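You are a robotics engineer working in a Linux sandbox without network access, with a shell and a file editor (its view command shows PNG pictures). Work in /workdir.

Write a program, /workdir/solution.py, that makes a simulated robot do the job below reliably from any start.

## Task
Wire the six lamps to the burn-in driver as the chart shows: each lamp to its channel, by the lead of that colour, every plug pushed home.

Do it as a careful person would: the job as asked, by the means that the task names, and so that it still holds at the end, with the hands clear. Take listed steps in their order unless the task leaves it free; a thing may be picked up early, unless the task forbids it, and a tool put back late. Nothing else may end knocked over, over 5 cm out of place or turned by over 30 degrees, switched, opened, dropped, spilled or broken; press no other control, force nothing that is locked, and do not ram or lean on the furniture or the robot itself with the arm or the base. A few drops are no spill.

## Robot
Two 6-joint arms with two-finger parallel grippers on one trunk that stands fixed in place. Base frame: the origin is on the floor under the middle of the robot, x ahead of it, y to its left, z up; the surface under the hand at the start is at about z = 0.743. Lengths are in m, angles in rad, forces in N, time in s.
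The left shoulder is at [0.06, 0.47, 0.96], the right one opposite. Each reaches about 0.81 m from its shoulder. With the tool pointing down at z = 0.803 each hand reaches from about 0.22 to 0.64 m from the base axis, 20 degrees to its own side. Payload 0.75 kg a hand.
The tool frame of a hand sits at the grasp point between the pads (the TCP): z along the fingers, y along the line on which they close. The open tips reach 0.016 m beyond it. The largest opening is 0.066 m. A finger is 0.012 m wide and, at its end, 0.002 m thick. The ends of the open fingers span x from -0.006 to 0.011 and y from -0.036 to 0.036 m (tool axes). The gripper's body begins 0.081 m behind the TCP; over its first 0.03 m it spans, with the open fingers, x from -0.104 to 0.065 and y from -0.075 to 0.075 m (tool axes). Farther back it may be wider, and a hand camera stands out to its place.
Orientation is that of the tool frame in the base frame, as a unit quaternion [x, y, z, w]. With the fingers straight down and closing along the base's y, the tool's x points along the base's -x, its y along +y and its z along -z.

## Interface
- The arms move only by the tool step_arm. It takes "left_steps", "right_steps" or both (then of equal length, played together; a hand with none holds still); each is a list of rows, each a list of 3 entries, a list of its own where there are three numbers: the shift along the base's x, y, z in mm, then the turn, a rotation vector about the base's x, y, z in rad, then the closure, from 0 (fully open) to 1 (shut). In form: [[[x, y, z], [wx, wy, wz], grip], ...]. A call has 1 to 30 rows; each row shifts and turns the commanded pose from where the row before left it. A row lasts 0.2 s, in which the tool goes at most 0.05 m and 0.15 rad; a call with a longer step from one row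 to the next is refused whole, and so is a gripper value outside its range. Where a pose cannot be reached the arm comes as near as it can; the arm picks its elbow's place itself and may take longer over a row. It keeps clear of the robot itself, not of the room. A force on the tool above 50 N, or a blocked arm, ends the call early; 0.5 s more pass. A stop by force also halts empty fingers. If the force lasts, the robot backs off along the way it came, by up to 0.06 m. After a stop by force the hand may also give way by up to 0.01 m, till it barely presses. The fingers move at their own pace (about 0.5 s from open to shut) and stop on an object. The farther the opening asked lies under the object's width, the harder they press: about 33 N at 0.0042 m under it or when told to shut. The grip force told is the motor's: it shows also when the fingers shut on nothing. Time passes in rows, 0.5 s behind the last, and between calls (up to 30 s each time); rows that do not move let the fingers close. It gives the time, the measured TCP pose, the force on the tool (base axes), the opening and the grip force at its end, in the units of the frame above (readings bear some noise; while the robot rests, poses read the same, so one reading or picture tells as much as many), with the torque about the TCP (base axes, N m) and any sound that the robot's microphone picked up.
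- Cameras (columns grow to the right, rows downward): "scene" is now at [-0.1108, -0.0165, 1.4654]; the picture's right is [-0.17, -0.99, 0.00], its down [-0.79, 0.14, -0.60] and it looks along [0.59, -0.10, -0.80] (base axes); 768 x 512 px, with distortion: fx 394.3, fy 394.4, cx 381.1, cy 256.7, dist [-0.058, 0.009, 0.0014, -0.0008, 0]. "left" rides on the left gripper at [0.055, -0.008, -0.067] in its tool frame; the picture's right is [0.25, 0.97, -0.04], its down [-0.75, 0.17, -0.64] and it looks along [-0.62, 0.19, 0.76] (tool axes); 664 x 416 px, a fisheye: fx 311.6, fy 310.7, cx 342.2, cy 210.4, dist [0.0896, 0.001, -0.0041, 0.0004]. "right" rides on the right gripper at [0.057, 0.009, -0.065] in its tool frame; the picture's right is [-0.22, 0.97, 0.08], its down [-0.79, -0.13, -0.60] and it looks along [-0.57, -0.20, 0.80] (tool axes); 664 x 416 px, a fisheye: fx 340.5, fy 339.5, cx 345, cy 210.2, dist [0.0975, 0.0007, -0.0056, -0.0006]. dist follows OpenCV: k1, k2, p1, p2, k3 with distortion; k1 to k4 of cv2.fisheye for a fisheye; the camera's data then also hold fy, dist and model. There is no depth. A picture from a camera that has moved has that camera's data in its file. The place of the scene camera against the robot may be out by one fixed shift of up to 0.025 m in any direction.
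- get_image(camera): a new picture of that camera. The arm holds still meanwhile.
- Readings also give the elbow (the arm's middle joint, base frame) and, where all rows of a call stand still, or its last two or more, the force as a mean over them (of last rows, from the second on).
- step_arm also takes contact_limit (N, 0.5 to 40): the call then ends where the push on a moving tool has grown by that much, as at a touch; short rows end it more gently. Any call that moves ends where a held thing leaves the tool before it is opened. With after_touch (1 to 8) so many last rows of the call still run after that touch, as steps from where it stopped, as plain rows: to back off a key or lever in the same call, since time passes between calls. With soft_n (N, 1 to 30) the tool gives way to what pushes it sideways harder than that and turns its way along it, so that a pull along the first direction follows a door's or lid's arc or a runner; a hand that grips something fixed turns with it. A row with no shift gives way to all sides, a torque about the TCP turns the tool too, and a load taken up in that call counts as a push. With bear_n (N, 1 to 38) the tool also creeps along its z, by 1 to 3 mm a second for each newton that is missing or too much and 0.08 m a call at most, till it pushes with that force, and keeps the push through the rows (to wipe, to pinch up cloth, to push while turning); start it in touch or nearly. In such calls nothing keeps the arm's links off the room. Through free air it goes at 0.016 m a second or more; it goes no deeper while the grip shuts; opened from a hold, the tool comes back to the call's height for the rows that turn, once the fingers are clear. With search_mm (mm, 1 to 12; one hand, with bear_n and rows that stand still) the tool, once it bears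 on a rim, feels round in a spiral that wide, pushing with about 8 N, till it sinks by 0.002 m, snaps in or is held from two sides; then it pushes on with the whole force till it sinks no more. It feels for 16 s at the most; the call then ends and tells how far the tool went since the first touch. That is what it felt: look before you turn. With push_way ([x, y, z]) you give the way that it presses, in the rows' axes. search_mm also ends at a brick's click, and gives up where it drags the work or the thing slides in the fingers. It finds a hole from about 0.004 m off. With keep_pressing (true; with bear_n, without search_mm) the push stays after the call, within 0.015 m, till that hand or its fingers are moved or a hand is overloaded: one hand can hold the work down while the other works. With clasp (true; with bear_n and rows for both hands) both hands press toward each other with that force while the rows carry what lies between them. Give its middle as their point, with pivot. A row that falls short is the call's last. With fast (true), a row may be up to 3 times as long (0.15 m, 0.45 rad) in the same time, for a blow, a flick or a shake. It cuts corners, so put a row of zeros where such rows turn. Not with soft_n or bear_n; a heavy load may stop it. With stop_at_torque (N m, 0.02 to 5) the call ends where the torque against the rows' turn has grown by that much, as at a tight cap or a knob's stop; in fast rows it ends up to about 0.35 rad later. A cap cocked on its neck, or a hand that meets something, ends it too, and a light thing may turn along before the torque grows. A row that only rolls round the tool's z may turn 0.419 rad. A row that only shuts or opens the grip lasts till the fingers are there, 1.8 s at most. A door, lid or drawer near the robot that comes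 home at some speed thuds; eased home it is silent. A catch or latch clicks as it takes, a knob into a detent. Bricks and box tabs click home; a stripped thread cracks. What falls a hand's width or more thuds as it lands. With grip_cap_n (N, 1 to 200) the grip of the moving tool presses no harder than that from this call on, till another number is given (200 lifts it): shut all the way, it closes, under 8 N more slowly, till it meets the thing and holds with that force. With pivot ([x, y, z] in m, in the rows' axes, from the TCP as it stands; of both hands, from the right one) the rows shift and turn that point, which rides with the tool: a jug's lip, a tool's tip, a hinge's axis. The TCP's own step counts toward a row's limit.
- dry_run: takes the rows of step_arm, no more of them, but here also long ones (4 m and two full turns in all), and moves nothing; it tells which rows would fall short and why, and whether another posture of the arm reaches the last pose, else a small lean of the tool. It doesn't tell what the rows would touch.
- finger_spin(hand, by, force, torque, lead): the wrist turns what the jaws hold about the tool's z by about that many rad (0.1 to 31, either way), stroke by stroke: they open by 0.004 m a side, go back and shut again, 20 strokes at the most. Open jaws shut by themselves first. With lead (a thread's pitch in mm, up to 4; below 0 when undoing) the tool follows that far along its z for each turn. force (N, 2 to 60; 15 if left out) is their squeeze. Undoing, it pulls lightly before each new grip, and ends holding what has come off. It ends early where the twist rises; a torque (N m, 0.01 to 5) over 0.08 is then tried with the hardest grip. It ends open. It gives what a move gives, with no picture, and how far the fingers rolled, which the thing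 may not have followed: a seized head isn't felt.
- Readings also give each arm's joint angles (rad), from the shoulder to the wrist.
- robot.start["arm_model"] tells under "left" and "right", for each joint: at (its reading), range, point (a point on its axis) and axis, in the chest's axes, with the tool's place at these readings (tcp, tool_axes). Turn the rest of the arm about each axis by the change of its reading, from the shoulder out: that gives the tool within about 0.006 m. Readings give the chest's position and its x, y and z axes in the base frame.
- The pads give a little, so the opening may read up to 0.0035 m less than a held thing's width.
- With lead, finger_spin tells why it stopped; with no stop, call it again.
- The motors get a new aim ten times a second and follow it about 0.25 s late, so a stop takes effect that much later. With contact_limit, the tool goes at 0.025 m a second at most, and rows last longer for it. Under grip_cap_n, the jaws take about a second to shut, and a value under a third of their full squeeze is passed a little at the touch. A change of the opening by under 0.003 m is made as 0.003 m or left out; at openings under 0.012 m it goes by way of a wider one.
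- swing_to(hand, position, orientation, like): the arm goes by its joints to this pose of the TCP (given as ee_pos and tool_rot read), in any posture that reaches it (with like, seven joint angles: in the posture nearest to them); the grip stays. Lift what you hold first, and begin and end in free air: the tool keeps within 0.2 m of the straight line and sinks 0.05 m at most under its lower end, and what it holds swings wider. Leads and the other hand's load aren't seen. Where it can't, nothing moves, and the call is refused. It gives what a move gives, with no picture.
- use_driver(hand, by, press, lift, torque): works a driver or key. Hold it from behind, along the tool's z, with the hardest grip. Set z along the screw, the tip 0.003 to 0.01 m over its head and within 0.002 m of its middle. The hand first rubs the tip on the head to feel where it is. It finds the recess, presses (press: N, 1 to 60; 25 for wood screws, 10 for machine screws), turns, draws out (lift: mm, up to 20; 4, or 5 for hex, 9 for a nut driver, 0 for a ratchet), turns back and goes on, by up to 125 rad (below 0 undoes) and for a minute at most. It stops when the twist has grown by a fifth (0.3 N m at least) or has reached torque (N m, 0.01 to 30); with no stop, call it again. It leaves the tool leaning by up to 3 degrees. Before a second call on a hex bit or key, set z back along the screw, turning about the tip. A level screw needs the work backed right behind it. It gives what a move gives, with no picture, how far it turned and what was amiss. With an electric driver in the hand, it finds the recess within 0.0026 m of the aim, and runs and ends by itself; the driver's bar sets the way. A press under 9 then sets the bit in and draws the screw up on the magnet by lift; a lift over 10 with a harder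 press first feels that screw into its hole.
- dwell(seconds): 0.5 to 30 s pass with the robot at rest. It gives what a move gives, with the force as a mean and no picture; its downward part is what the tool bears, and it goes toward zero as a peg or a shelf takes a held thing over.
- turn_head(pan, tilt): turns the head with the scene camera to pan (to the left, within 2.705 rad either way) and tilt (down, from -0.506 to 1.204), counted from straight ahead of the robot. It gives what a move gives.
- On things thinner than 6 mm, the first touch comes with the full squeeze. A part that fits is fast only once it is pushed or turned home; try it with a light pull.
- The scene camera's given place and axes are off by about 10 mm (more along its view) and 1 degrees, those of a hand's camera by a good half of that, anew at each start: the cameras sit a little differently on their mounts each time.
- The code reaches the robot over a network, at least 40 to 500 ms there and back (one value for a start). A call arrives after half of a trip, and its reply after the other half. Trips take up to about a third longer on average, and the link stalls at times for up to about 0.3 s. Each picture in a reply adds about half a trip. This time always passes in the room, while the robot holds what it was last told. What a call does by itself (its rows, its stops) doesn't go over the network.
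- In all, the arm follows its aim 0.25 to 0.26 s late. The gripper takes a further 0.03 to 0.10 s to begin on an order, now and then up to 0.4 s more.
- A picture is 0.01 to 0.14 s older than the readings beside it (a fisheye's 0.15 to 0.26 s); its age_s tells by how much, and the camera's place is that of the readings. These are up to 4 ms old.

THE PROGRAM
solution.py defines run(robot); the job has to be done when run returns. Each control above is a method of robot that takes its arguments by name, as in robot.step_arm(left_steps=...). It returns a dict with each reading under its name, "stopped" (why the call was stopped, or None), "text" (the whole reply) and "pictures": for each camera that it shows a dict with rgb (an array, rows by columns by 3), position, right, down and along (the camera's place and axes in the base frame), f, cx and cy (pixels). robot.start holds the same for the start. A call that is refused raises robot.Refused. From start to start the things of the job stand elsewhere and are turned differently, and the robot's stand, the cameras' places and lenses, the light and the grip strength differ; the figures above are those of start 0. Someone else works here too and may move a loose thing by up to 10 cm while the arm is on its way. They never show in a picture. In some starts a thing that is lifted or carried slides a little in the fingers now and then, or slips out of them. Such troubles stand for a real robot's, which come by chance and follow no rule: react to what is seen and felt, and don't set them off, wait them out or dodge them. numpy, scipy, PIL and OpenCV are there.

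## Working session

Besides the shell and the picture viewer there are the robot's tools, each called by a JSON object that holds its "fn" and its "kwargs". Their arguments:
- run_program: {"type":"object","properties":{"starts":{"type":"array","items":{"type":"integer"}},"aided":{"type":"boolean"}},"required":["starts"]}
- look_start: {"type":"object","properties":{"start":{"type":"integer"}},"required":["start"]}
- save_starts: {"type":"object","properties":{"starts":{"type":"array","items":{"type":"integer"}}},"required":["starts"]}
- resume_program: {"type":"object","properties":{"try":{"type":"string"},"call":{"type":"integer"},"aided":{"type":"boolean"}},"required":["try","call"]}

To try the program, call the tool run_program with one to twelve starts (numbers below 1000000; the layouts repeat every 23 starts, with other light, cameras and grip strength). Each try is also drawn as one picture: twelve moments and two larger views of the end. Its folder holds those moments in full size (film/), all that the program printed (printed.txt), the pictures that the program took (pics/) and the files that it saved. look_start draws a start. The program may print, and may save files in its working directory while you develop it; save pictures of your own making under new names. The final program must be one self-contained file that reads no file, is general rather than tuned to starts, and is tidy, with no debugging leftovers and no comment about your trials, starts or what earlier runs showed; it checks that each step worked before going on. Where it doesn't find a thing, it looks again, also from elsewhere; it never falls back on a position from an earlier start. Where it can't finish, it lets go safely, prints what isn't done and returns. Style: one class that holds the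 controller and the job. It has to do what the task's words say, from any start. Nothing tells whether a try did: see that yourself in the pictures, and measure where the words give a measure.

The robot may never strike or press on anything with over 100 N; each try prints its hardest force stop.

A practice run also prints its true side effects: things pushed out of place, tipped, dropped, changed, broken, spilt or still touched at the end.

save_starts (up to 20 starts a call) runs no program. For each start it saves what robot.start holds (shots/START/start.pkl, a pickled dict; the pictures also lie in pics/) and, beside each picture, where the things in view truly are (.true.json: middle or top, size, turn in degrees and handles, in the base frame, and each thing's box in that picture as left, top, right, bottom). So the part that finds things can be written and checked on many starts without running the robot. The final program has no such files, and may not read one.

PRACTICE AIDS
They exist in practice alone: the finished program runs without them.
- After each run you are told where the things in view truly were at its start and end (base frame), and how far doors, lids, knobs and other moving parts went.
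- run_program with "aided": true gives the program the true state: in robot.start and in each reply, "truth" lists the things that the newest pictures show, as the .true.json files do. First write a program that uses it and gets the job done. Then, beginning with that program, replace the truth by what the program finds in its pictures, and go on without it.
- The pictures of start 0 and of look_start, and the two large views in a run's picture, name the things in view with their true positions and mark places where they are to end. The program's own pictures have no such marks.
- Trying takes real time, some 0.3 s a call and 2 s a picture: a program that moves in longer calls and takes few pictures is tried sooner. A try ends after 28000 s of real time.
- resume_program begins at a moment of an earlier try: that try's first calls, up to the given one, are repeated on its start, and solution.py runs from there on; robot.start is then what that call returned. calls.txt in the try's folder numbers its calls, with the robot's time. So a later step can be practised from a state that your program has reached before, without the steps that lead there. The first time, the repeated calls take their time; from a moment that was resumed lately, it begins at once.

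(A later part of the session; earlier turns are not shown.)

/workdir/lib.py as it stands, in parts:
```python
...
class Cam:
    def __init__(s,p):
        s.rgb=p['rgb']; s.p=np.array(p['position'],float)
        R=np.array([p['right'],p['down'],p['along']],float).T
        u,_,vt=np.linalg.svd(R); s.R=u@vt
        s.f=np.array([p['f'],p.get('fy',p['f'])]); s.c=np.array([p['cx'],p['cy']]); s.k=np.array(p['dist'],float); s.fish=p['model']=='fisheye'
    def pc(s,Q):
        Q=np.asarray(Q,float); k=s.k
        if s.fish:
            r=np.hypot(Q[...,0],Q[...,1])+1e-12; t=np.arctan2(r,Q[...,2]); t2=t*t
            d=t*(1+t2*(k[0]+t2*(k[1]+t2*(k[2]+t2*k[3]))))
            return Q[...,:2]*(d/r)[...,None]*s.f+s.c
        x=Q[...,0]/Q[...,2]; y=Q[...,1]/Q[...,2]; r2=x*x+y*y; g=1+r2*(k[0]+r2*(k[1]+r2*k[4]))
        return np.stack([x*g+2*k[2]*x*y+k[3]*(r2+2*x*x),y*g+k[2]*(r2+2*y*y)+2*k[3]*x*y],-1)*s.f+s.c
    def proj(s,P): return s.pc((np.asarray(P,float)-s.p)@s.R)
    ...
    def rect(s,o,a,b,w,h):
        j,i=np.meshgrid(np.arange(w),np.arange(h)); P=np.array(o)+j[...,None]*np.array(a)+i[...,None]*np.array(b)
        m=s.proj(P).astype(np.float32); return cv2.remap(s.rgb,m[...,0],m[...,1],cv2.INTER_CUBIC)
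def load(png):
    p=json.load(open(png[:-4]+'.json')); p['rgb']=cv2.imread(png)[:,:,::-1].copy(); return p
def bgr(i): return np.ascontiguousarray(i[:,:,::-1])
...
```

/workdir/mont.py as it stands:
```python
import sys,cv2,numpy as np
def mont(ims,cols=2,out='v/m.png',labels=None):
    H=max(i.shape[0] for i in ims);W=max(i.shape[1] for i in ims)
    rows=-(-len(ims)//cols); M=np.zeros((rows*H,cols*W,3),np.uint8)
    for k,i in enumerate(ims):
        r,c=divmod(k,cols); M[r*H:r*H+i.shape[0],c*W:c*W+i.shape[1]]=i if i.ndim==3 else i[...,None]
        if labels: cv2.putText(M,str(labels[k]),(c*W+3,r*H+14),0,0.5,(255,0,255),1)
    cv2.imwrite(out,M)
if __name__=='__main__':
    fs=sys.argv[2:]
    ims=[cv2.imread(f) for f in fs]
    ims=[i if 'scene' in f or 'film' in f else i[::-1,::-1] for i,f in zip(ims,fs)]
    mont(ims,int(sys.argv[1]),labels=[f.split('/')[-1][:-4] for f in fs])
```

View /workdir/v/m.png

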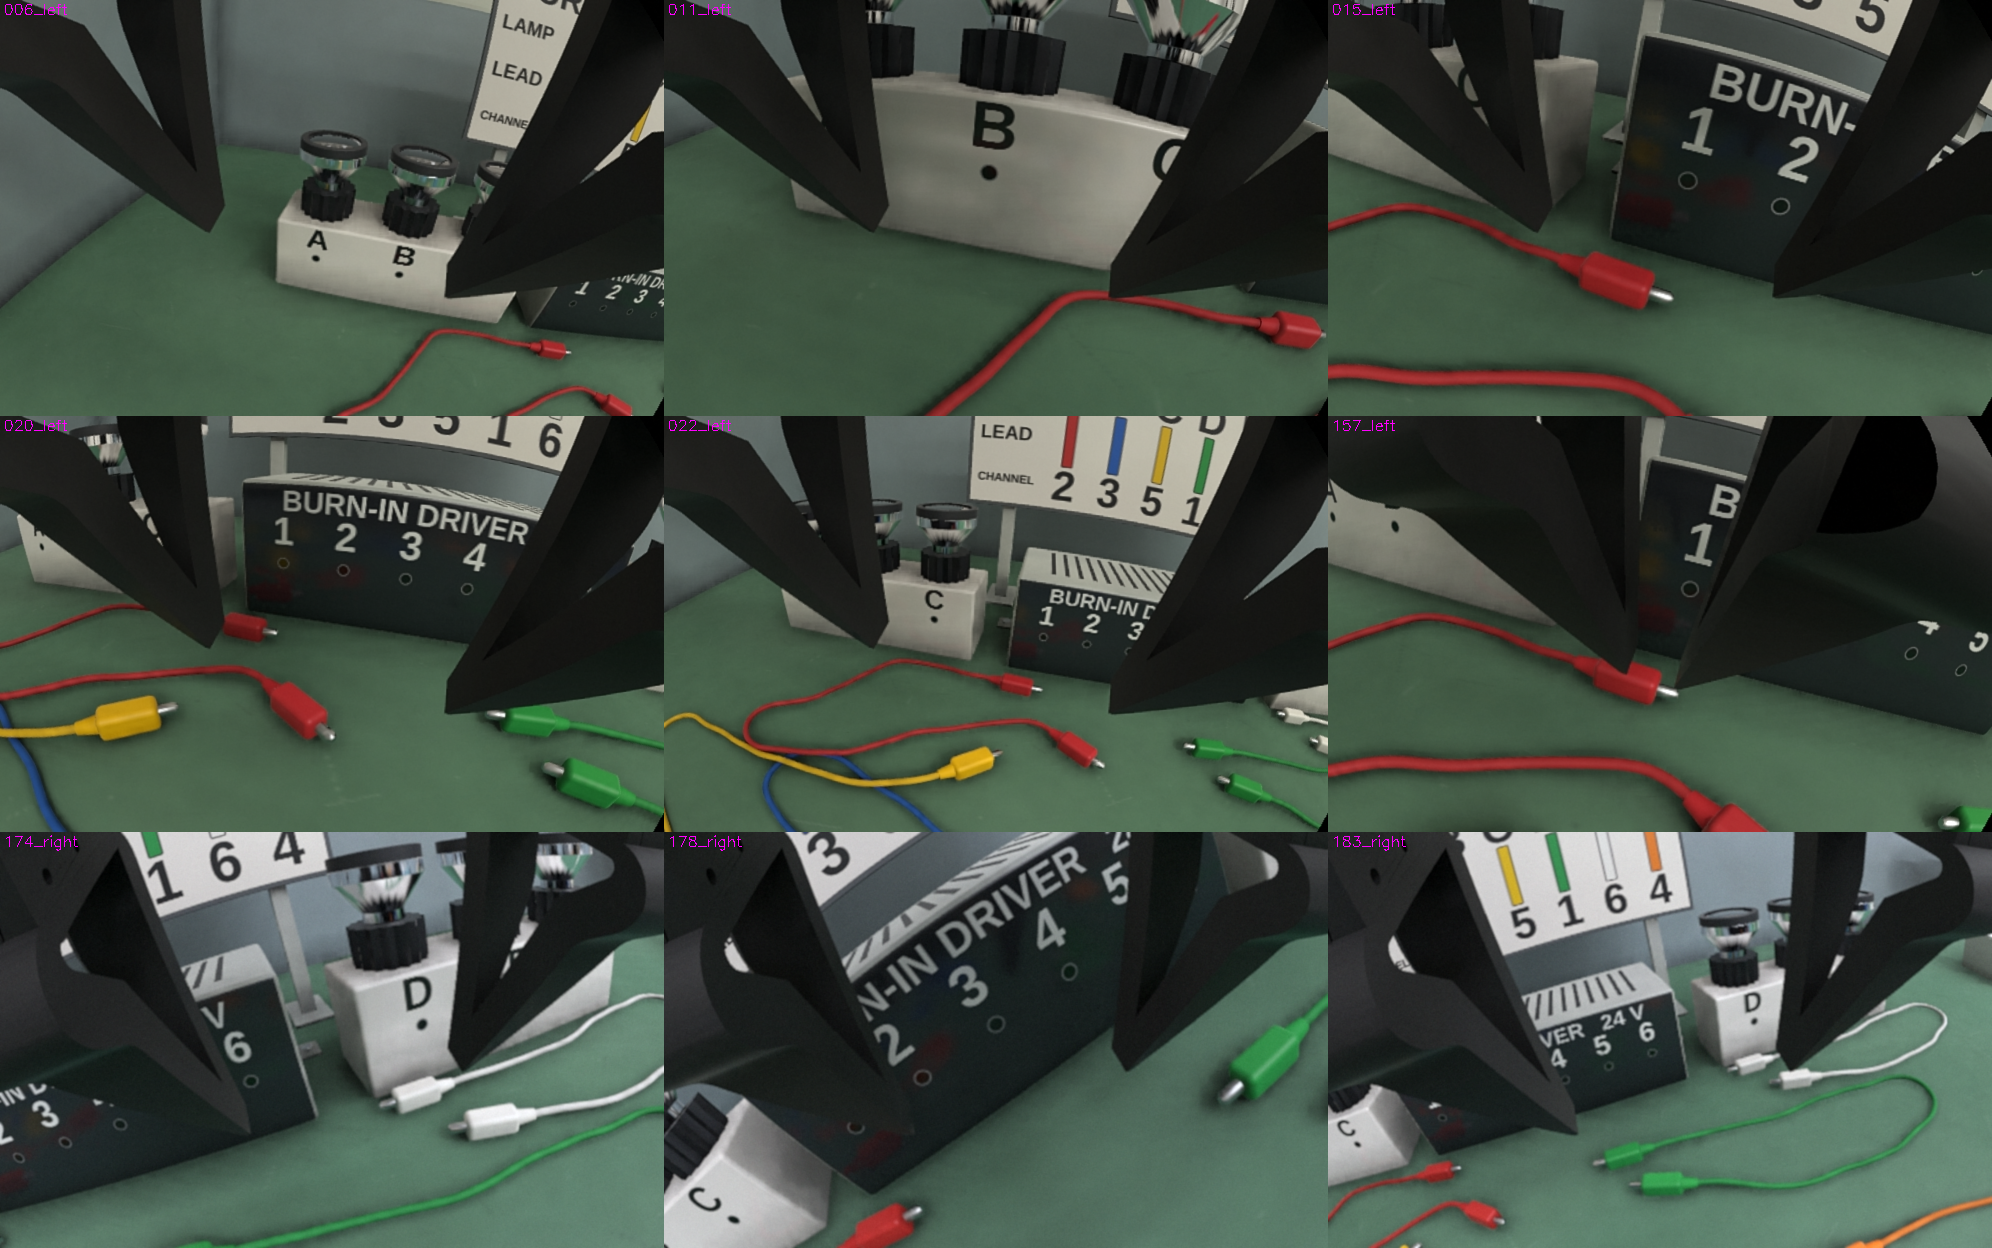

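```bash
cd /workdir; cat > ba.py <<'EOF'
from lib import *
import sys
from scipy.optimize import least_squares
from scipy.sparse import lil_matrix
run=sys.argv[1]
fs=sorted(glob.glob(run+'/pics/*left.png'))[1:10]+sorted(glob.glob(run+'/pics/*right.png'))[1:9]
C=[Cam(load(f)) for f in fs]
sift=cv2.SIFT_create(contrastThreshold=0.03)
planes=[([0.545,0.42,0.85],[0,-0.0005,0],[0,0,-0.0005],1700,230),([0.55,0.42,0.75],[0,-0.0006,0],[-0.0006,0,0],1400,400),([0.68,0.3,1.0],[0,-0.001,0],[0,0,-0.001],600,200)]
F=[]
for c in C:
    f=[]
    for o,a,b,w,h in planes:
        im=cv2.cvtColor(c.rect(o,a,b,w,h),cv2.COLOR_RGB2GRAY); k=sift.detect(im,None)
        for q in k: q.angle=0
        k=list({q.pt:q for q in k if q.size<25}.values())
        k,d=sift.compute(im,k)
        P=np.array([np.array(o)+q.pt[0]*np.array(a)+q.pt[1]*np.array(b) for q in k]).reshape(-1,3)
        f.append((P,d,c.proj(P)))
    F.append(f)
par={}
def find(x):
    while par.setdefault(x,x)!=x: x=par[x]
    return x
for i in range(len(C)):
  for j in range(i):
    for p in range(3):
        Pi,di,_=F[i][p];Pj,dj,_=F[j][p]
        if len(Pi)<2 or len(Pj)<2: continue
        D=np.linalg.norm(di[:,None]-dj[None],axis=2); D[np.linalg.norm(Pi[:,None]-Pj[None],axis=2)>0.02]=1e4
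        for a in range(len(Pi)):
            o=np.argsort(D[a])
            if D[a,o[0]]<170 and D[a,o[0]]<0.6*D[a,o[1]] and D[:,o[0]].argmin()==a: par[find((i,p,a))]=find((j,p,o[0]))
T={}
for x in list(par): T.setdefault(find(x),[]).append(x)
T=[t for t in T.values() if len({x[0] for x in t})==len(t)]
ci=np.array([x[0] for t in T for x in t]); pi=np.array([n for n,t in enumerate(T) for x in t]); uv=np.array([F[x[0]][x[1]][2][x[2]] for t in T for x in t])
P0=np.array([np.mean([F[x[0]][x[1]][0][x[2]] for x in t],0) for t in T]); print(len(T),np.bincount(ci))
n=len(C); kind=np.array([t[0][1] for t in T])
onface=(kind==0)&(P0[:,2]>0.772)&(P0[:,2]<np.where(abs(P0[:,1]+0.025)<0.125,0.826,0.806))
def res(x):
    X=x[:6*n].reshape(n,6); P=P0+x[6*n+2:].reshape(-1,3); r=np.zeros_like(uv)
    for i,c in enumerate(C):
        m=ci==i; r[m]=c.pc((P[pi[m]]-c.p-X[i,:3])@(Rot.from_rotvec(X[i,3:]).as_matrix()@c.R))-uv[m]
    return np.r_[r.ravel()/0.5,(X/([0.012]*3+[0.08]*3)).ravel(),x[6*n+2:]/0.05,(P[onface,0]-0.545-x[6*n]-x[6*n+1]*P[onface,1])/0.001]
N=6*n+2+3*len(T); S=lil_matrix((len(res(np.zeros(N))),N))
for k in range(len(ci)):
    S[2*k:2*k+2,6*ci[k]:6*ci[k]+6]=1; S[2*k:2*k+2,6*n+2+3*pi[k]:6*n+5+3*pi[k]]=1
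o=2*len(ci)
for k in range(6*n): S[o+k,k]=1
for k in range(3*len(T)): S[o+6*n+k,6*n+2+k]=1
for k,t in enumerate(np.where(onface)[0]): S[o+N-2+k,[6*n,6*n+1,6*n+2+3*t]]=1
x=np.zeros(N)
for loss,fsc in (('soft_l1',3),('cauchy',2)):
    r=least_squares(res,x,jac_sparsity=S,loss=loss,f_scale=fsc,x_scale='jac',max_nfev=150,tr_options=dict(atol=1e-10,btol=1e-10)); x=r.x; print(np.median(abs(r.fun[:o]))*0.5)
X=x[:6*n].reshape(n,6)
for f,c,d in zip(fs,C,X):
    print(f[-13:],(d[:3]*1000).round(1),np.degrees(d[3:]).round(1)); c.p=c.p+d[:3]; c.R=Rot.from_rotvec(d[3:]).as_matrix()@c.R
print(x[6*n:6*n+2]); a,b=0.545+x[6*n],x[6*n+1]
pickle.dump((fs,C,a,b),open('ba.pkl','wb'))
mont([bgr(C[k].rect([a+b*0.42,0.42,0.86],[-0.0005*b,-0.0005,0],[0,0,-0.0005],1700,260)) for k in (0,3,6,9,15,16)],1)
EOF
time python3 ba.py runs/005_start23
```

```text
523 [ 94  31  16  41 111  84 159 150 121  85  29  26  49  79 119 156 106]
0.14727535406048275
0.14720751330990822
/006_left.png [  4.7 -26.9 -18. ] [ 2.6 -1.8 -0.2]
/008_left.png [ -3.5 -31.7 -16.4] [ 4.3 -3.7  0.8]
/011_left.png [  4.8 -24.2  -8.9] [ 6.4 -2.4  1.9]
/013_left.png [ 6.4 -7.7 -7.1] [ 2.6 -1.4 -1. ]
/015_left.png [ 8.5 -3.8 -2.1] [ 2.6  0.2 -1. ]
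/018_left.png [11.1 -4.2 -5.4] [ 2.7 -0.7  0.2]
/020_left.png [15.8 -3.7 -2.7] [ 2.5 -0.5 -0.3]
/022_left.png [ 15.  -12.9  -6.2] [ 2.7 -0.9  0.2]
/025_left.png [ 9.4 -4.5 -4.4] [ 2.4 -0.8 -0.8]
167_right.png [ 9.8  8.1 -2.1] [ 2.5 -0.6  0.3]
169_right.png [14.7 13.8  6.2] [ 2.4  1.5 -0.2]
172_right.png [5.  9.6 6.6] [2.8 0.7 0.7]
174_right.png [1.4 8.4 7.2] [ 2.1  1.1 -0.1]
176_right.png [-3.5  4.4  9.3] [2.3 1.6 0.4]
178_right.png [-7.8 -0.9 10.2] [2.4 1.3 0.8]
181_right.png [-5.6 -4.7  6.4] [2.7 0.7 1.2]
183_right.png [3.4 0.8 4.9] [2.1 1.3 0.1]
[-0.0062 -0.0429]
real	0m13.588s
user	0m13.798s
sys	0m0.484s
```

View /workdir/v/m.png

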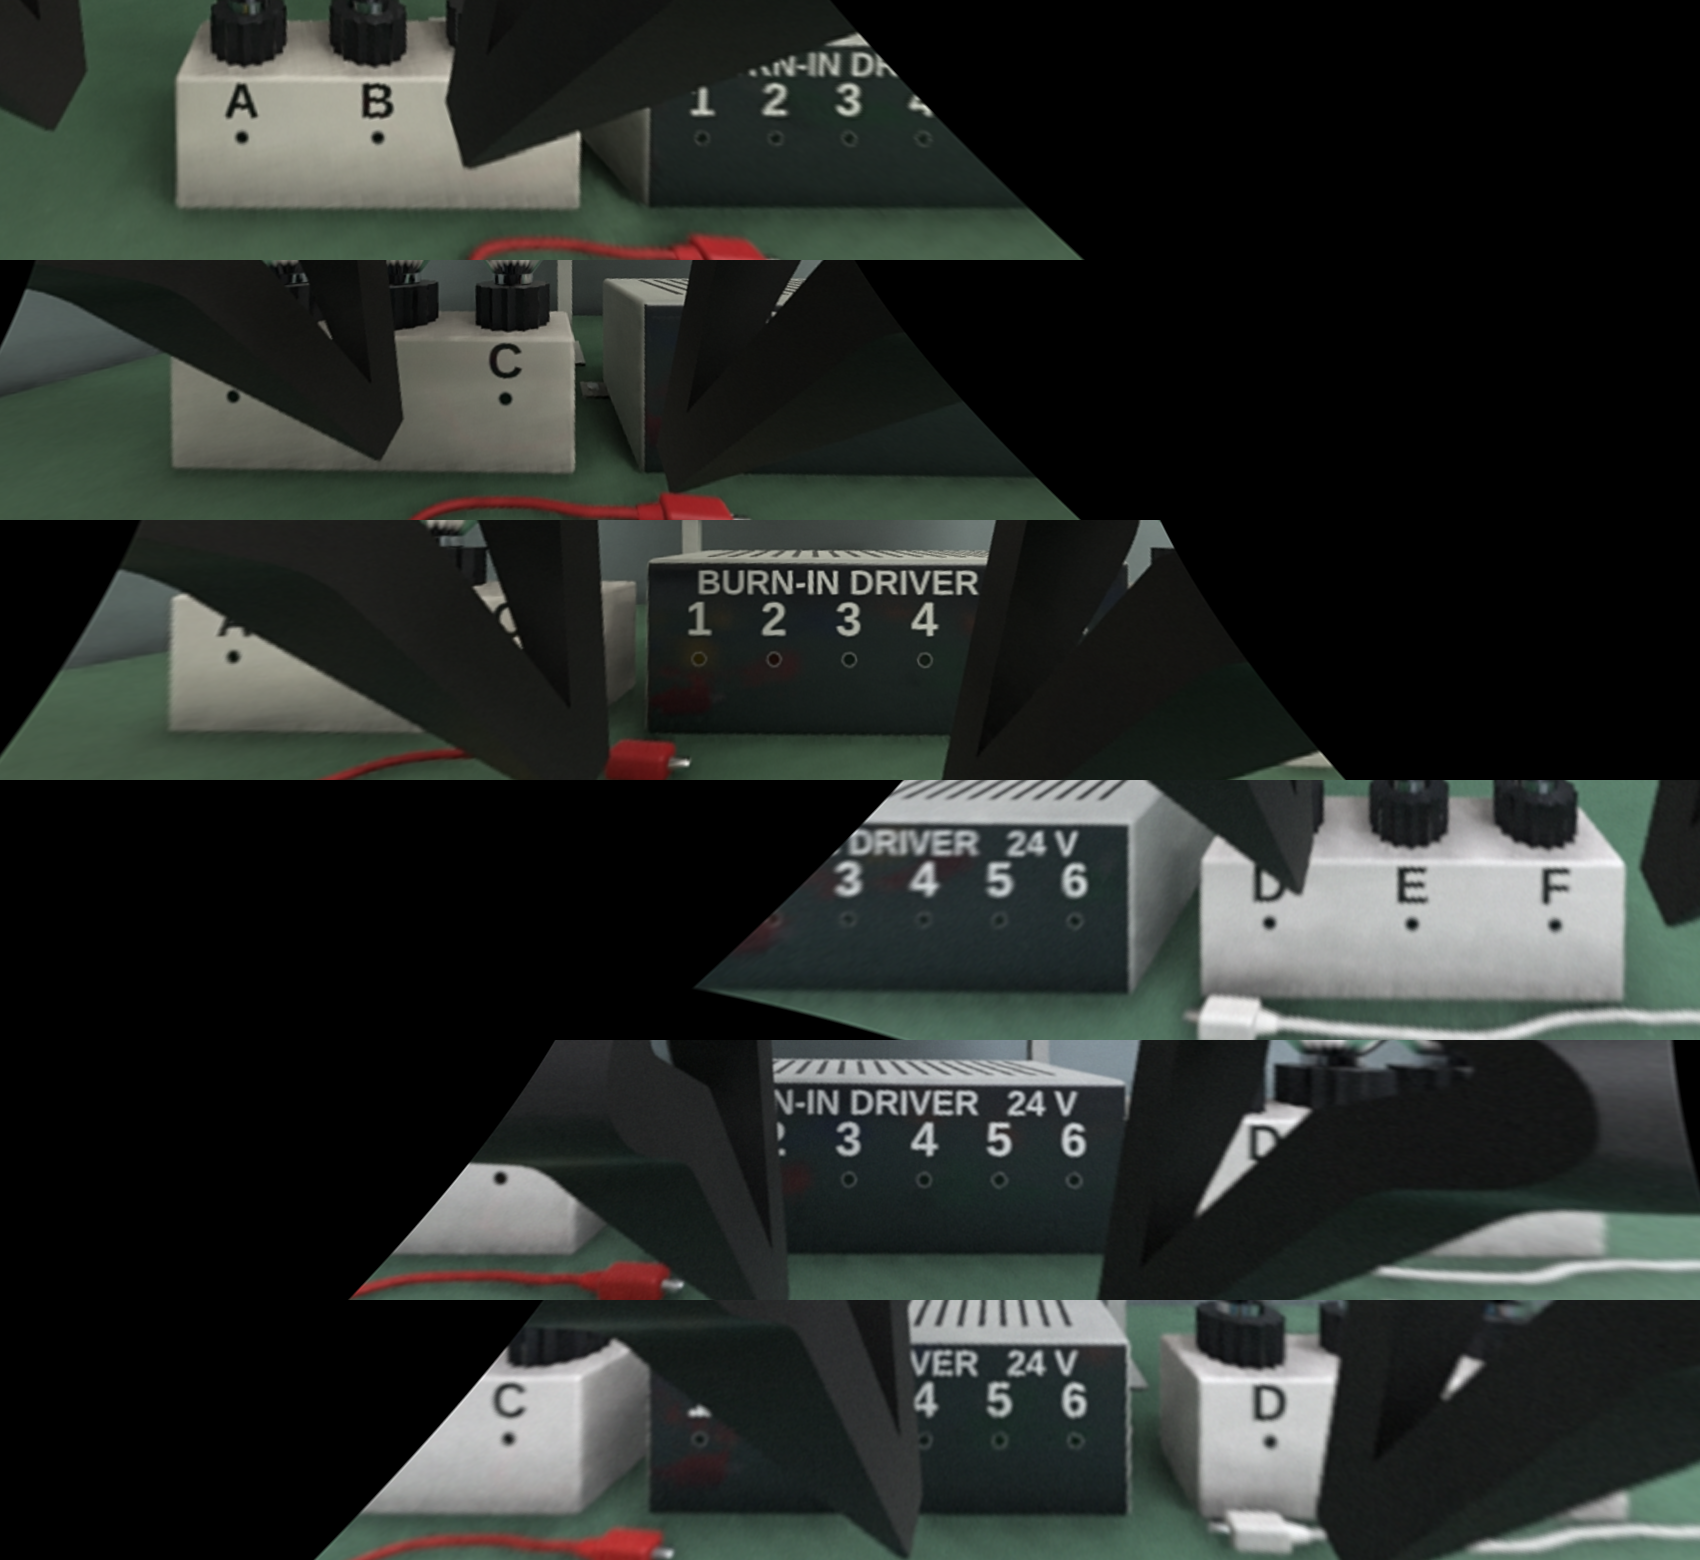

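```bash
cd /workdir; cat > ba2.py <<'EOF'
from lib import *
from scipy.optimize import least_squares
fs,C,a,b=pickle.load(open('ba.pkl','rb'))
k=0.532/0.5; y0=0.42-887*0.0005; O=np.array([a+b*y0,y0,0.86-139*0.0005]); Rz=Rot.from_euler('z',-np.arctan(b)).as_matrix()
for c in C: c.p=Rz.T@(c.p-O)*k; c.R=Rz.T@c.R
# u to the right (mm), v up (mm)
F={}
for i in range(6):
    F['s'+str(i+1)]=[-100+40*i,0,7,7]; F[str(i+1)]=[-100+40*i,21,10,11]
for n,u in zip('ABCDEF',(-350,-276,-203,203,279,355)):
    F['s'+n]=[u,0,7,7]; F[n]=[u,20,12,12]
F['BU']=[-88.5,41,14,9];F['RN']=[-63,41,14,9];F['IN']=[-36,41,13,9];F['DR']=[-7,41,14,9];F['IV']=[15,41,11,9];F['ER']=[37,41,14,9];F['24']=[74,41,13,9];F['V']=[95,41,9,9]
px=0.25
def patch(c,u,v,w,h): 
    return cv2.cvtColor(c.rect([0,-(u-w)/1000,(v+h)/1000],[0,-px/1000,0],[0,0,-px/1000],int(2*w/px)+1,int(2*h/px)+1),cv2.COLOR_RGB2GRAY).astype(np.float32)
def peak(m):
    i,j=np.unravel_index(m[1:-1,1:-1].argmax(),(m.shape[0]-2,m.shape[1]-2)); i+=1;j+=1
    f=lambda a,b,c:np.clip(0.5*(a-c)/min(a-2*b+c,-1e-9),-1,1)
    return m[i,j],j+f(*m[i,j-1:j+2])-(m.shape[1]-1)/2,i+f(*m[i-1:i+2,j])-(m.shape[0]-1)/2
src={**{n:6 for n in ['1','2','3','4','BU','RN','IN','DR','IV']},**{n:15 for n in ['5','6','ER','24','V']},'A':0,'B':0,'C':3,'D':16,'E':9,'F':9}
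off={'A':(6,1),'B':(5,1),'E':(0,-3),'F':(0,-3),'D':(0,-1.5)}
T={n:patch(C[i],F[n][0]+off.get(n,(0,0))[0],F[n][1]+off.get(n,(0,0))[1],*F[n][2:]) for n,i in src.items()}
g=np.hypot(*np.mgrid[-28:29,-28:29])*px
for n in F:
    if n[0]=='s': T[n]=cv2.GaussianBlur((np.exp(-((g-3.7)/0.5)**2)+0.3*(g>3.7) if n[1].isdigit() else g>3.3).astype(np.float32),(0,0),1.5)
names=list(F)
for it,rad in enumerate((10,6,3,2,2,2,2)):
    ob=[];acc={n:[] for n in F}
    for i,c in enumerate(C):
        for n,(u,v,w,h) in F.items():
            P=np.array([0,-u/1000,v/1000]); d=P-c.p
            if d[0]/np.linalg.norm(d)<0.45 or d@c.R[:,2]<0: continue
            sc,dx,dy=peak(cv2.matchTemplate(cv2.GaussianBlur(patch(c,u,v,w+rad,h+rad),(0,0),1),T[n],cv2.TM_CCOEFF_NORMED))
            if sc>(0.6 if n[0]=='s' and n[1].isdigit() else 0.75 if it<2 else 0.9):
                ob.append((i,names.index(n),*c.proj([0,-(u+dx*px)/1000,(v-dy*px)/1000]))); p=patch(c,u+dx*px,v-dy*px,w,h); acc[n].append(((p-p.mean())/p.std(),(d[0]/np.linalg.norm(d)**2)**4))
    ob=np.array(ob); ci=ob[:,0].astype(int); pi=ob[:,1].astype(int); N=len(C)
    U0=np.array([F[n][:2] for n in names],float); fix=np.array([[n[0]=='s' and n[1].isdigit(),n[0]=='s'] for n in names])
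    def res(x):
        X=x[:6*N].reshape(N,6); U=U0+x[6*N:].reshape(-1,2); P=np.c_[0*U[:,0],-U[:,0],U[:,1]]/1000; r=np.zeros((len(ob),2)); Rs=Rot.from_rotvec(X[:,3:]).as_matrix()
        for i,c in enumerate(C):
            m=ci==i; r[m]=c.pc((P[pi[m]]-c.p-X[i,:3])@(Rs[i]@c.R))-ob[m,2:]
        return np.r_[r.ravel()/0.3,(X/([0.02]*3+[0.1]*3)).ravel(),(x[6*N:].reshape(-1,2)/np.where(fix,0.001,10)).ravel()]
    r=least_squares(res,np.zeros(6*N+2*len(names)),loss='soft_l1',x_scale='jac',max_nfev=40); x=r.x
    print(it,len(ob),np.median(abs(r.fun[:2*len(ob)]))*0.3,np.bincount(ci))
    for c,d in zip(C,x[:6*N].reshape(N,6)): c.p=c.p+d[:3]; c.R=Rot.from_rotvec(d[3:]).as_matrix()@c.R
    for n,d in zip(names,U0+x[6*N:].reshape(-1,2)): F[n][:2]=d
    A={n:(sum(p*w for p,w in acc[n])/sum(w for p,w in acc[n])).astype(np.float32) for n in F if acc[n]}
    if it>1: T.update({n:A[n] for n in A if n[0]!='s'})
print({n:(round(float(F[n][0]),2),round(float(F[n][1]),2),len(acc[n])) for n in F})
pickle.dump((fs,C,F,A),open('ba2.pkl','wb'))
for n in ('s2','s3','sB','sD'): print(n,[round(float(A[n][(abs(g-r)<0.125)].mean()),1) for r in np.arange(2,5.1,0.25)])
ims=[]
for k in (0,1,6,7,9,10,15):
    im=bgr(C[k].rect([0,0.42,0.06],[0,-0.0005,0],[0,0,-0.0005],1681,215))
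    for v in (50,30,-40): im[int((60-v)*2),::6]=(0,255,255)
    for u in (125,165,390): im[::6,840+2*u]=im[::6,840-2*u]=(0,255,255)
    ims.append(im[:,:900] if k in(0,1) else im[:,780:] if k in (9,10) else im[:,250:1150])
mont(ims[:6],2)
EOF
time python3 ba2.py
```

```text
0 174 0.09181884879188829 [13  3  3  3  7 11 16 10  8 19  8  7 10 11 17 15 13]
1 159 0.03609336511645722 [12  2  2  2  6 11 15 10  7 18  6  6  9 11 14 15 13]
2 155 0.03228616204341961 [10  2  2  2  6 11 15 10  7 16  6  6  9 11 14 15 13]
3 153 0.03024236929653057 [10  2  2  2  6 11 15 10  7 14  6  6  9 11 14 15 13]
4 153 0.029886801293628196 [10  2  2  2  6 11 15 10  7 14  6  6  9 11 14 15 13]
5 153 0.029776720242523425 [10  2  2  2  6 11 15 10  7 14  6  6  9 11 14 15 13]
6 153 0.03003821232401549 [10  2  2  2  6 11 15 10  7 14  6  6  9 11 14 15 13]
{'s1': (-100.0, 0.0, 8), '1': (-99.91, 20.68, 4), 's2': (-60.0, 0.0, 9), '2': (-59.64, 20.82, 7), 's3': (-20.0, -0.0, 7), '3': (-19.63, 20.92, 7), 's4': (20.0, -0.0, 8), '4': (20.27, 21.1, 7), 's5': (60.0, -0.0, 5), '5': (60.28, 21.23, 5), 's6': (100.0, 0.0, 8), '6': (100.52, 21.41, 5), 'sA': (-353.22, -0.0, 4), 'A': (-353.43, 20.79, 2), 'sB': (-278.02, 0.0, 2), 'B': (-277.6, 20.82, 2), 'sC': (-202.74, -0.0, 5), 'C': (-202.28, 19.87, 4), 'sD': (202.7, 0.0, 5), 'D': (202.18, 19.32, 3), 'sE': (277.63, -0.0, 3), 'E': (276.86, 19.12, 3), 'sF': (352.57, -0.0, 2), 'F': (352.06, 19.67, 2), 'BU': (-88.42, 40.7, 4), 'RN': (-62.69, 40.73, 5), 'IN': (-35.61, 40.82, 5), 'DR': (-6.62, 40.83, 4), 'IV': (15.38, 40.82, 4), 'ER': (37.2, 41.0, 5), '24': (74.25, 41.25, 4), 'V': (95.33, 41.28, 5)}
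s2 [-1.2, -1.2, -0.9, -0.2, 0.9, 2.3, 3.0, 2.8, 1.8, 0.6, -0.1, -0.3, -0.3]
s3 [-1.2, -1.1, -0.8, -0.1, 1.0, 2.2, 2.9, 2.8, 1.9, 0.8, 0.1, -0.3, -0.3]
sB [-2.3, -2.3, -2.3, -2.1, -1.8, -1.3, -0.7, -0.3, 0.1, 0.4, 0.5, 0.5, 0.5]
sD [-2.4, -2.3, -2.2, -1.9, -1.6, -1.1, -0.7, -0.3, 0.0, 0.3, 0.4, 0.5, 0.6]/workdir/ba2.py:35: RuntimeWarning: invalid value encountered in divide
  ob.append((i,names.index(n),*c.proj([0,-(u+dx*px)/1000,(v-dy*px)/1000]))); p=patch(c,u+dx*px,v-dy*px,w,h); acc[n].append(((p-p.mean())/p.std(),(d[0]/np.linalg.norm(d)**2)**4))

real	0m12.512s
user	0m18.656s
sys	0m0.364s
```

View /workdir/v/m.png

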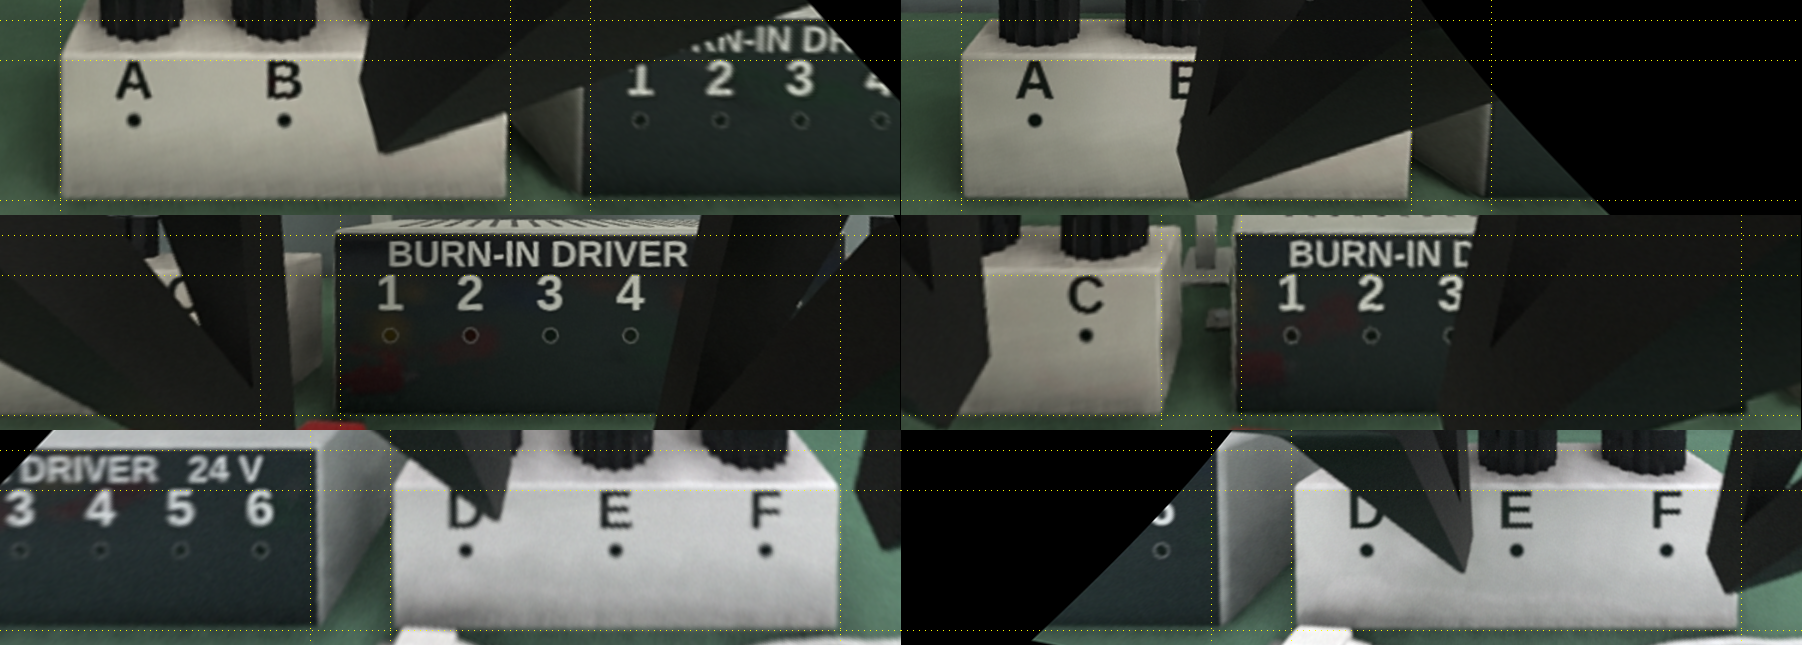

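```bash
cd /workdir; mkdir -p src; cat > mkglyph.py <<'EOF'
from lib import *
import textwrap
def outline(img,px,dark,eps=0.14):
    """polygons (mm, u right, v up, about the patch's middle) with the ink on their left"""
    im=-img if dark else img
    im=cv2.resize(cv2.GaussianBlur(im,(0,0),0.6),None,fx=6,fy=6,interpolation=cv2.INTER_CUBIC)
    lo,hi=np.percentile(im,35),np.percentile(im,93)
    cs,hh=cv2.findContours((im>(lo+hi)/2).astype(np.uint8),cv2.RETR_CCOMP,cv2.CHAIN_APPROX_NONE); out=[]
    for c,h in zip(cs,hh[0]):
        x,y,w,hg=cv2.boundingRect(c if h[3]<0 else cs[h[3]])
        if cv2.contourArea(c)<800 or x==0 or y==0 or x+w==im.shape[1] or y+hg==im.shape[0]: continue
        p=cv2.approxPolyDP(c,eps*6/px,True)[:,0].astype(float)
        p=(p-(np.array(im.shape[::-1])-1)/2)*px/6*[1,-1]
        area=np.sum(p[:,0]*np.roll(p[:,1],-1)-p[:,1]*np.roll(p[:,0],-1))
        if (area>0)!=(h[3]<0): p=p[::-1]
        out.append(p)
    return out
def emit(G):
    s='GLYPHS = {\n'
    for n,ps in G.items():
        t=' / '.join(' '.join(f'{round(u*10)},{round(v*10)}' for u,v in p) for p in ps)
        ls=textwrap.wrap(t,105,drop_whitespace=False,break_on_hyphens=False)
        s+=f'    "{n}": '+('\n'+' '*(8+len(n))).join(f'"{l}"' for l in ls)+',\n'
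    open('src/p1_glyphs.py','w').write('# Outlines of the labels in tenths of a millimetre from their socket (right, up), the ink to their left.\n'+s+'}\n')
if __name__=='__main__':
    fs,C,F,A=pickle.load(open('ba2.pkl','rb'))
    emit({n:[p+np.array(F[n][:2])-F['s'+n][:2] for p in outline(A[n],0.25,n.isalpha())] for n in 'ABCDEF123456'})
EOF
python3 mkglyph.py; wc src/p1_glyphs.py
cat > src/p0_head.py <<'EOF'
"""Wires six lamps to the burn-in driver as the chart shows.

All work is done in the rig frame: its origin lies on the driver's front between the sockets 3 and 4, x runs into
the sockets, y to the left and z up. Its unit is the nominal metre of the parts; their true size is one of the
numbers that the calibration finds.
"""
from types import SimpleNamespace

import cv2
import numpy as np
from scipy.ndimage import gaussian_filter1d
from scipy.optimize import linear_sum_assignment
from scipy.spatial.transform import Rotation

HANDS = {"left": 1, "right": -1}

# The rig: a lamp box, the driver and a lamp box, with their fronts in one plane.
SOCKETS = dict(zip("ABC123456DEF", (0.3526, 0.2776, 0.2026, 0.1, 0.06, 0.02,
                                    -0.02, -0.06, -0.1, -0.2026, -0.2776, -0.3526)))
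BENCH = -0.0385
BOXES = ((0.167, 0.388, 0.032, 1), (-0.128, 0.128, 0.051, -1), (-0.388, -0.167, 0.032, 1))  # y, y, top, light/dark
EOF
cat > src/p2_geom.py <<'EOF'


# ---------------------------------------------------------------- poses, cameras and fitting

def pose(shift=(0, 0, 0), turn=(0, 0, 0)):
    """Homogeneous matrices from shifts and rotation vectors."""
    shift, turn = np.broadcast_arrays(np.asarray(shift, float), np.asarray(turn, float))
    out = np.zeros(shift.shape[:-1] + (4, 4))
    out[..., :3, :3] = Rotation.from_rotvec(turn.reshape(-1, 3).copy()).as_matrix().reshape(shift.shape + (3,))
    out[..., :3, 3] = shift
    out[..., 3, 3] = 1
    return out


def from_six(six):
    return pose(six[..., :3], six[..., 3:6])


def to_six(matrix):
    turn = Rotation.from_matrix(matrix[..., :3, :3].reshape(-1, 3, 3)).as_rotvec()
    return np.concatenate([matrix[..., :3, 3], turn.reshape(matrix.shape[:-2] + (3,))], -1)


def inv(matrix):
    return np.linalg.inv(matrix)


def carry(matrix, points):
    """Points (n x 3) through one pose or a stack of poses."""
    return points @ np.swapaxes(matrix[..., :3, :3], -1, -2) + matrix[..., None, :3, 3]


def unit(vectors):
    return vectors / (np.linalg.norm(vectors, axis=-1, keepdims=True) + 1e-12)


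def make_view(picture):
    """A picture with its lens, and the camera's pose in the base frame as the robot tells it."""
    axes = Rotation.from_matrix(np.array([picture["right"], picture["down"], picture["along"]], float).T)
    rgb = np.asarray(picture["rgb"], np.float32)
    return SimpleNamespace(rgb=rgb, grey=cv2.GaussianBlur(rgb.mean(2), (0, 0), 0.6),
                           focal=np.array([picture["f"], picture.get("fy", picture["f"])], float),
                           centre=np.array([picture["cx"], picture["cy"]], float),
                           dist=np.r_[picture.get("dist", []), np.zeros(5)], fisheye=picture.get("model") == "fisheye",
                           told=pose(picture["position"], axes.as_rotvec()))


def project(view, points):
    """Pixels of points given in the camera's frame."""
    k = view.dist
    if view.fisheye:
        radius = np.hypot(points[..., 0], points[..., 1]) + 1e-12
        angle = np.minimum(np.arctan2(radius, points[..., 2]), 1.5)
        sq = angle * angle
        flat = points[..., :2] * (angle * (1 + sq * (k[0] + sq * (k[1] + sq * (k[2] + sq * k[3])))) / radius)[..., None]
    else:
        x, y = (np.clip(points[..., i] / np.maximum(points[..., 2], 1e-3), -2, 2) for i in (0, 1))
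        sq = x * x + y * y
        gain = 1 + sq * (k[0] + sq * (k[1] + sq * k[4]))
        flat = np.stack([x * gain + 2 * k[2] * x * y + k[3] * (sq + 2 * x * x),
                         y * gain + 2 * k[3] * x * y + k[2] * (sq + 2 * y * y)], -1)
    return flat * view.focal + view.centre


def in_picture(view, pixels, margin=3):
    return np.all((pixels >= margin) & (pixels <= np.array(view.grey.shape[::-1]) - 1 - margin), -1)


def sample(image, pixels):
    """Interpolated values of an image; zero outside it."""
    grid = np.asarray(pixels, np.float32).reshape(-1, pixels.shape[-2], 2)
    return cv2.remap(image, grid, None, cv2.INTER_LINEAR).reshape(pixels.shape[:-1] + image.shape[2:])


def plane_pixels(view, camera, corner, right, down, size):
    """Pixels of a grid of size (columns, rows) that lies in a plane."""
    columns, rows = np.meshgrid(np.arange(size[0]), np.arange(size[1]))
    points = np.asarray(corner) + columns[..., None] * np.asarray(right) + rows[..., None] * np.asarray(down)
    return project(view, carry(inv(camera), points))


def find_edges(image, pixels, normals, reach):
    """Along each normal: the offset and the steepness of the rise in the image nearest to the pixel."""
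    steps = np.arange(-reach - 1.5, reach + 1.6, 0.5)
    line = pixels[:, None] + steps[:, None] * normals[:, None]
    aside = (normals[:, ::-1] * [1, -1])[:, None]
    profile = (sample(image, line - aside) + sample(image, line) + sample(image, line + aside)) / 3
    slope = 2 * gaussian_filter1d(profile, 1.0, axis=1, order=1, mode="nearest")
    crest = (slope >= np.roll(slope, 1, 1)) & (slope >= np.roll(slope, -1, 1)) & (np.abs(steps) <= reach)
    best = np.clip(np.argmax(slope * crest * np.exp(-(steps / reach) ** 2), 1), 1, len(steps) - 2)
    each = np.arange(len(pixels))
    before, top, after = (slope[each, best + i] for i in (-1, 0, 1))
    between = np.clip(0.5 * (before - after) / np.minimum(before - 2 * top + after, -1e-9), -1, 1)
    return steps[best] + 0.5 * between, top * crest[each, best] * in_picture(view, pixels, reach + 3)


def solve(residuals, start, spread, centre=0.0, rounds=3, soft=2.0):
    """Robust Gauss-Newton fit with a Gaussian prior. residuals takes a stack of parameter vectors.

    Returns the parameters, the information that the data gave on them, and the residuals.
    """
    x, spread = np.array(start, float), np.asarray(spread, float)
    probes = np.vstack([np.zeros(len(x)), 1e-6 * np.eye(len(x))])
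    for _ in range(rounds):
        values = residuals(x + probes)
        slopes = (values[1:] - values[0]) / 1e-6
        weighted = slopes / (1 + (values[0] / soft) ** 2)
        information = weighted @ slopes.T
        x -= np.linalg.solve(information + np.diag(spread ** -2), weighted @ values[0] + (x - centre) / spread ** 2)
    return x, information, residuals(x[None])[0]
EOF
cat > src/p3_rig.py <<'EOF'


# ---------------------------------------------------------------- the rig and the chart

def glyph_loops(name):
    return [np.array([corner.split(",") for corner in loop.split()], float) * 1e-4 for loop in GLYPHS[name].split("/")]


def along_line(corners, spacing):
    """Evenly spaced points of a polyline, and the normals to their left."""
    run = np.r_[0, np.cumsum(np.linalg.norm(np.diff(corners, axis=0), axis=1))]
    at = np.arange(spacing / 2, run[-1], spacing)
    before, points, after = (np.stack([np.interp(at + d, run, c) for c in corners.T], 1) for d in (-7e-4, 0, 7e-4))
    straight = np.linalg.norm(after - before, axis=1) > 0.00133
    return points[straight], (unit(after - before)[:, ::-1] * [-1, 1])[straight]


def rig_outline():
    """Edge points on the rig's front, with normals that point to the lighter side."""
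    parts = []
    angles = np.arange(16) * np.pi / 8
    ring = np.stack([np.cos(angles), np.sin(angles)], 1)
    for name, y in SOCKETS.items():
        for loop in glyph_loops(name):
            points, normals = along_line(np.vstack([loop, loop[:1]]), 0.0015)
            parts.append((points + [-y, 0], normals * (1 if name.isdigit() else -1), "label", name))
        parts.append((ring * (0.003 if name.isdigit() else 0.0034) + [-y, 0], ring, "socket", name))
    for low, high, top, shade in BOXES:
        foot, normals = along_line(np.array([[0.005 - high, BENCH], [-0.005 - low, BENCH]]), 0.003)
        parts.append((foot, normals * shade, "foot", ""))
        rim = np.array([[-low, BENCH + 0.005], [-low, top], [-high, top], [-high, BENCH + 0.005]])
        if shade < 0:
            points, normals = along_line(rim, 0.005)
            parts.append((points, -normals, "rim", ""))
    spatial = np.array([[0, -1, 0], [0, 0, 1]])
    points, normals = (np.vstack([part[i] for part in parts]) @ spatial for i in (0, 1))
    kinds, names = (np.concatenate([[part[i]] * len(part[0]) for part in parts]) for i in (2, 3))
    return SimpleNamespace(points=points, normals=normals, kinds=kinds, names=names)


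RIG = rig_outline()


def find_rig(view, bench_height):
    """Rough pose and size of the rig, from the light and dark blocks of its fronts in the scene picture."""
    pattern = np.full((130, 840), 0.3, np.float32)
    for low, high, top, shade in BOXES:
        columns = slice(round(420 - high * 1000), round(420 - low * 1000))
        pattern[0 if shade < 0 else 25:108, columns] = 1
        pattern[round(70 - top * 1000):108, columns] = 1 if shade > 0 else 0.1
    for name, y in SOCKETS.items():
        column = round(420 - y * 1000)
        cv2.fillPoly(pattern, [np.int32(loop * [1000, -1000] + [column, 70]) for loop in glyph_loops(name)],
                     float(name.isdigit()))
        if name.isalpha():
            pattern[:28, column - 18:column + 18] = 0.1
    best, step = (-1,), 0.004
    for yaw in np.radians(np.arange(-24, 24.1, 1.0)):
        plane = pose([0.57, 0.1, bench_height], [0, 0, yaw])
        pixels = plane_pixels(view, inv(plane) @ view.told, [0, 0.85, 0.26], [0, -step, 0], [0, 0, -step], (425, 110))
        flat = sample(view.rgb.min(2), pixels)
        for size in np.arange(0.8, 1.22, 0.02):
            small = cv2.resize(pattern, None, fx=size / 4, fy=size / 4, interpolation=cv2.INTER_AREA)
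            _, score, _, (column, row) = cv2.minMaxLoc(cv2.matchTemplate(flat, small, cv2.TM_CCOEFF_NORMED))
            if score > best[0]:
                foot = [0, 0.85 - (column - 0.5) * step - 0.42 * size, 0.26 - (row - 0.5) * step - 0.1085 * size]
                best = (score, yaw, size, carry(plane, np.array([foot]))[0])
    score, yaw, size, foot = best
    eye = view.told[:3, 3]
    stretch = (bench_height - eye[2]) / (foot[2] - eye[2])
    origin = eye + stretch * (foot - eye) - [0, 0, BENCH * size * stretch]
    return score, np.r_[origin, yaw, size * stretch]


def face_edges(view, camera, hidden):
    """The rig's edge points that this camera should see well: their indices, pixels and normals in the picture."""
    local = carry(inv(camera), RIG.points)
    pixels = project(view, local)
    distance = np.linalg.norm(local, axis=1)
    fineness = -camera[0, 3] / distance ** 2 * view.focal[0] / 1000
    good = in_picture(view, pixels, 6) & (fineness > 0.55) & (sample(hidden, pixels) < 0.5)
    ahead = project(view, carry(inv(camera), RIG.points + 1e-4 * np.cross(RIG.normals, [1, 0, 0])))
    lighter = project(view, carry(inv(camera), RIG.points + 1e-4 * RIG.normals))
    normals = unit(ahead - pixels)[:, ::-1] * [1, -1]
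    normals *= np.sign(np.sum(normals * (lighter - pixels), 1))[:, None]
    return np.flatnonzero(good), pixels[good], normals[good]


def search_face(view, camera, hidden, span):
    """The camera pose within about span of the given one under which the rig's edges fit the picture best."""
    index, _, _ = face_edges(view, camera, hidden)
    if len(index) < 30:
        return camera
    points, normals = RIG.points[index], RIG.normals[index]
    middle = np.array([0, np.median(points[:, 1]), 0])
    step = max(0.0008, span / 25)
    margin = int(span / step) + 1
    corner = np.array([0, points[:, 1].max(), points[:, 2].max()])
    cells = np.round((corner - points)[:, 1:] / step).astype(int)
    pattern = np.zeros((cells[:, 1].max() + 1, cells[:, 0].max() + 1, 2), np.float32)
    np.add.at(pattern, (cells[:, 1], cells[:, 0]), -normals[:, 1:])
    size = (pattern.shape[1] + 2 * margin, pattern.shape[0] + 2 * margin)
    corner += [0, margin * step, margin * step]

    def match(trial):
        flat = sample(view.grey, plane_pixels(view, trial, corner, [0, -step, 0], [0, 0, -step], size))
        flat = cv2.GaussianBlur(flat, (0, 0), 0.9)
        slope = np.stack([cv2.Sobel(flat, cv2.CV_32F, 1, 0), cv2.Sobel(flat, cv2.CV_32F, 0, 1)], -1)
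        slope /= np.sqrt(np.sum(slope ** 2, -1, keepdims=True) + 30 ** 2)
        _, score, _, at = cv2.minMaxLoc(cv2.matchTemplate(slope, pattern, cv2.TM_CCORR))
        return score, pose([0, (at[0] - margin) * step, (at[1] - margin) * step]) @ trial

    def varied(trial, depth, roll, yaw):
        away = depth * unit(trial[:3, 3] - middle)
        return pose(middle, [roll, 0, yaw]) @ pose(away - middle) @ trial

    wide = span > 0.02
    trials = [match(varied(camera, depth * span, roll, yaw)) for depth in np.linspace(-0.7, 0.7, 7 if wide else 3)
              for roll in (np.linspace(-0.09, 0.09, 7) if wide else [0]) for yaw in ((-0.06, 0, 0.06) if wide else [0])]
    return max(trials, key=lambda trial: trial[0])[1]


def locate_camera(view, guess, hidden, span):
    """The pose of a hand camera in the rig frame with its information matrix, or None if the rig isn't seen."""
    spread = np.repeat([span / 3, 1.5 * span], 3)
    x = to_six(inv(guess) @ search_face(view, guess, hidden, span))
    for reach in (4, 3, 2, 1.5):
        index, pixels, normals = face_edges(view, guess @ from_six(x), hidden)
        if len(index) < 30:
            return None
        offsets, steepness = find_edges(view.grey, pixels, normals, reach)
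        kinds = RIG.kinds[index]
        seen = steepness > np.where(kinds == "label", 9, 3)
        points, normals, kinds = RIG.points[index][seen], normals[seen], kinds[seen]
        found = pixels[seen] + offsets[seen, None] * normals
        noise = np.select([kinds == "foot", kinds == "rim"], [0.6, 1.0], 0.3) * reach / 1.5

        def residuals(xs):
            return np.sum((project(view, carry(inv(guess @ from_six(xs)), points)) - found) * normals, -1) / noise

        x, information, rest = solve(residuals, x, spread)
    marks = np.isin(kinds, ("label", "socket")) & (np.abs(rest) < 2.5)
    share = marks.sum() / max(np.isin(RIG.kinds[index], ("label", "socket")).sum(), 1)
    if marks.sum() < 22 or share < 0.35:
        return None
    return SimpleNamespace(camera=guess @ from_six(x), information=information / 4, marks=int(marks.sum()), share=share)
EOF
cat > build.sh <<'EOF'
cat src/p*.py > sol.py
EOF
sh build.sh; cat > t1.py <<'EOF'
from sol import *
import pickle,json,time
from mont import mont
np.set_printoptions(precision=3,suppress=True,linewidth=170)
ims=[]
for i in range(12):
    L=pickle.load(open(f'runs/004_start{i}/log.pkl','rb'))
    v=make_view(L[1][1]['pictures']['scene']); t=time.time()
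    sc,r=find_rig(v,0.743); print(i,round(sc,2),r,round(time.time()-t,1))
    cam=inv(pose(r[:3],[0,0,r[3]]))@v.told; cam[:3,3]/=r[4]
    if i<6:
        a=sample(v.rgb,plane_pixels(v,cam,[0.13,0.3,0.4],[0,-0.002,0],[0,0,-0.002],(300,200)))
        ims.append(a[:,:,::-1].astype(np.uint8))
mont(ims,3)
EOF
python3 t1.py
```

```text
  44  567 4293 src/p1_glyphs.py
0 0.81 [ 0.548 -0.016  0.781  0.     0.987] 1.5
1 0.83 [0.566 0.091 0.782 0.    1.014] 1.4
2 0.82 [0.567 0.115 0.782 0.157 1.019] 1.5
3 0.88 [ 0.562 -0.005  0.783 -0.052  1.036] 1.4
4 0.86 [0.527 0.112 0.781 0.052 0.994] 1.5
5 0.78 [ 0.554  0.093  0.783 -0.087  1.036] 1.5
6 0.85 [ 0.579  0.017  0.782 -0.105  1.007] 1.5
7 0.82 [ 0.55  -0.019  0.78  -0.105  0.969] 1.4
8 0.8 [0.566 0.204 0.782 0.07  1.025] 1.4
9 0.85 [0.541 0.115 0.781 0.035 0.977] 1.4
10 0.84 [ 0.562  0.149  0.782 -0.07   1.003] 1.4
11 0.82 [0.526 0.025 0.781 0.017 0.989] 1.4
```

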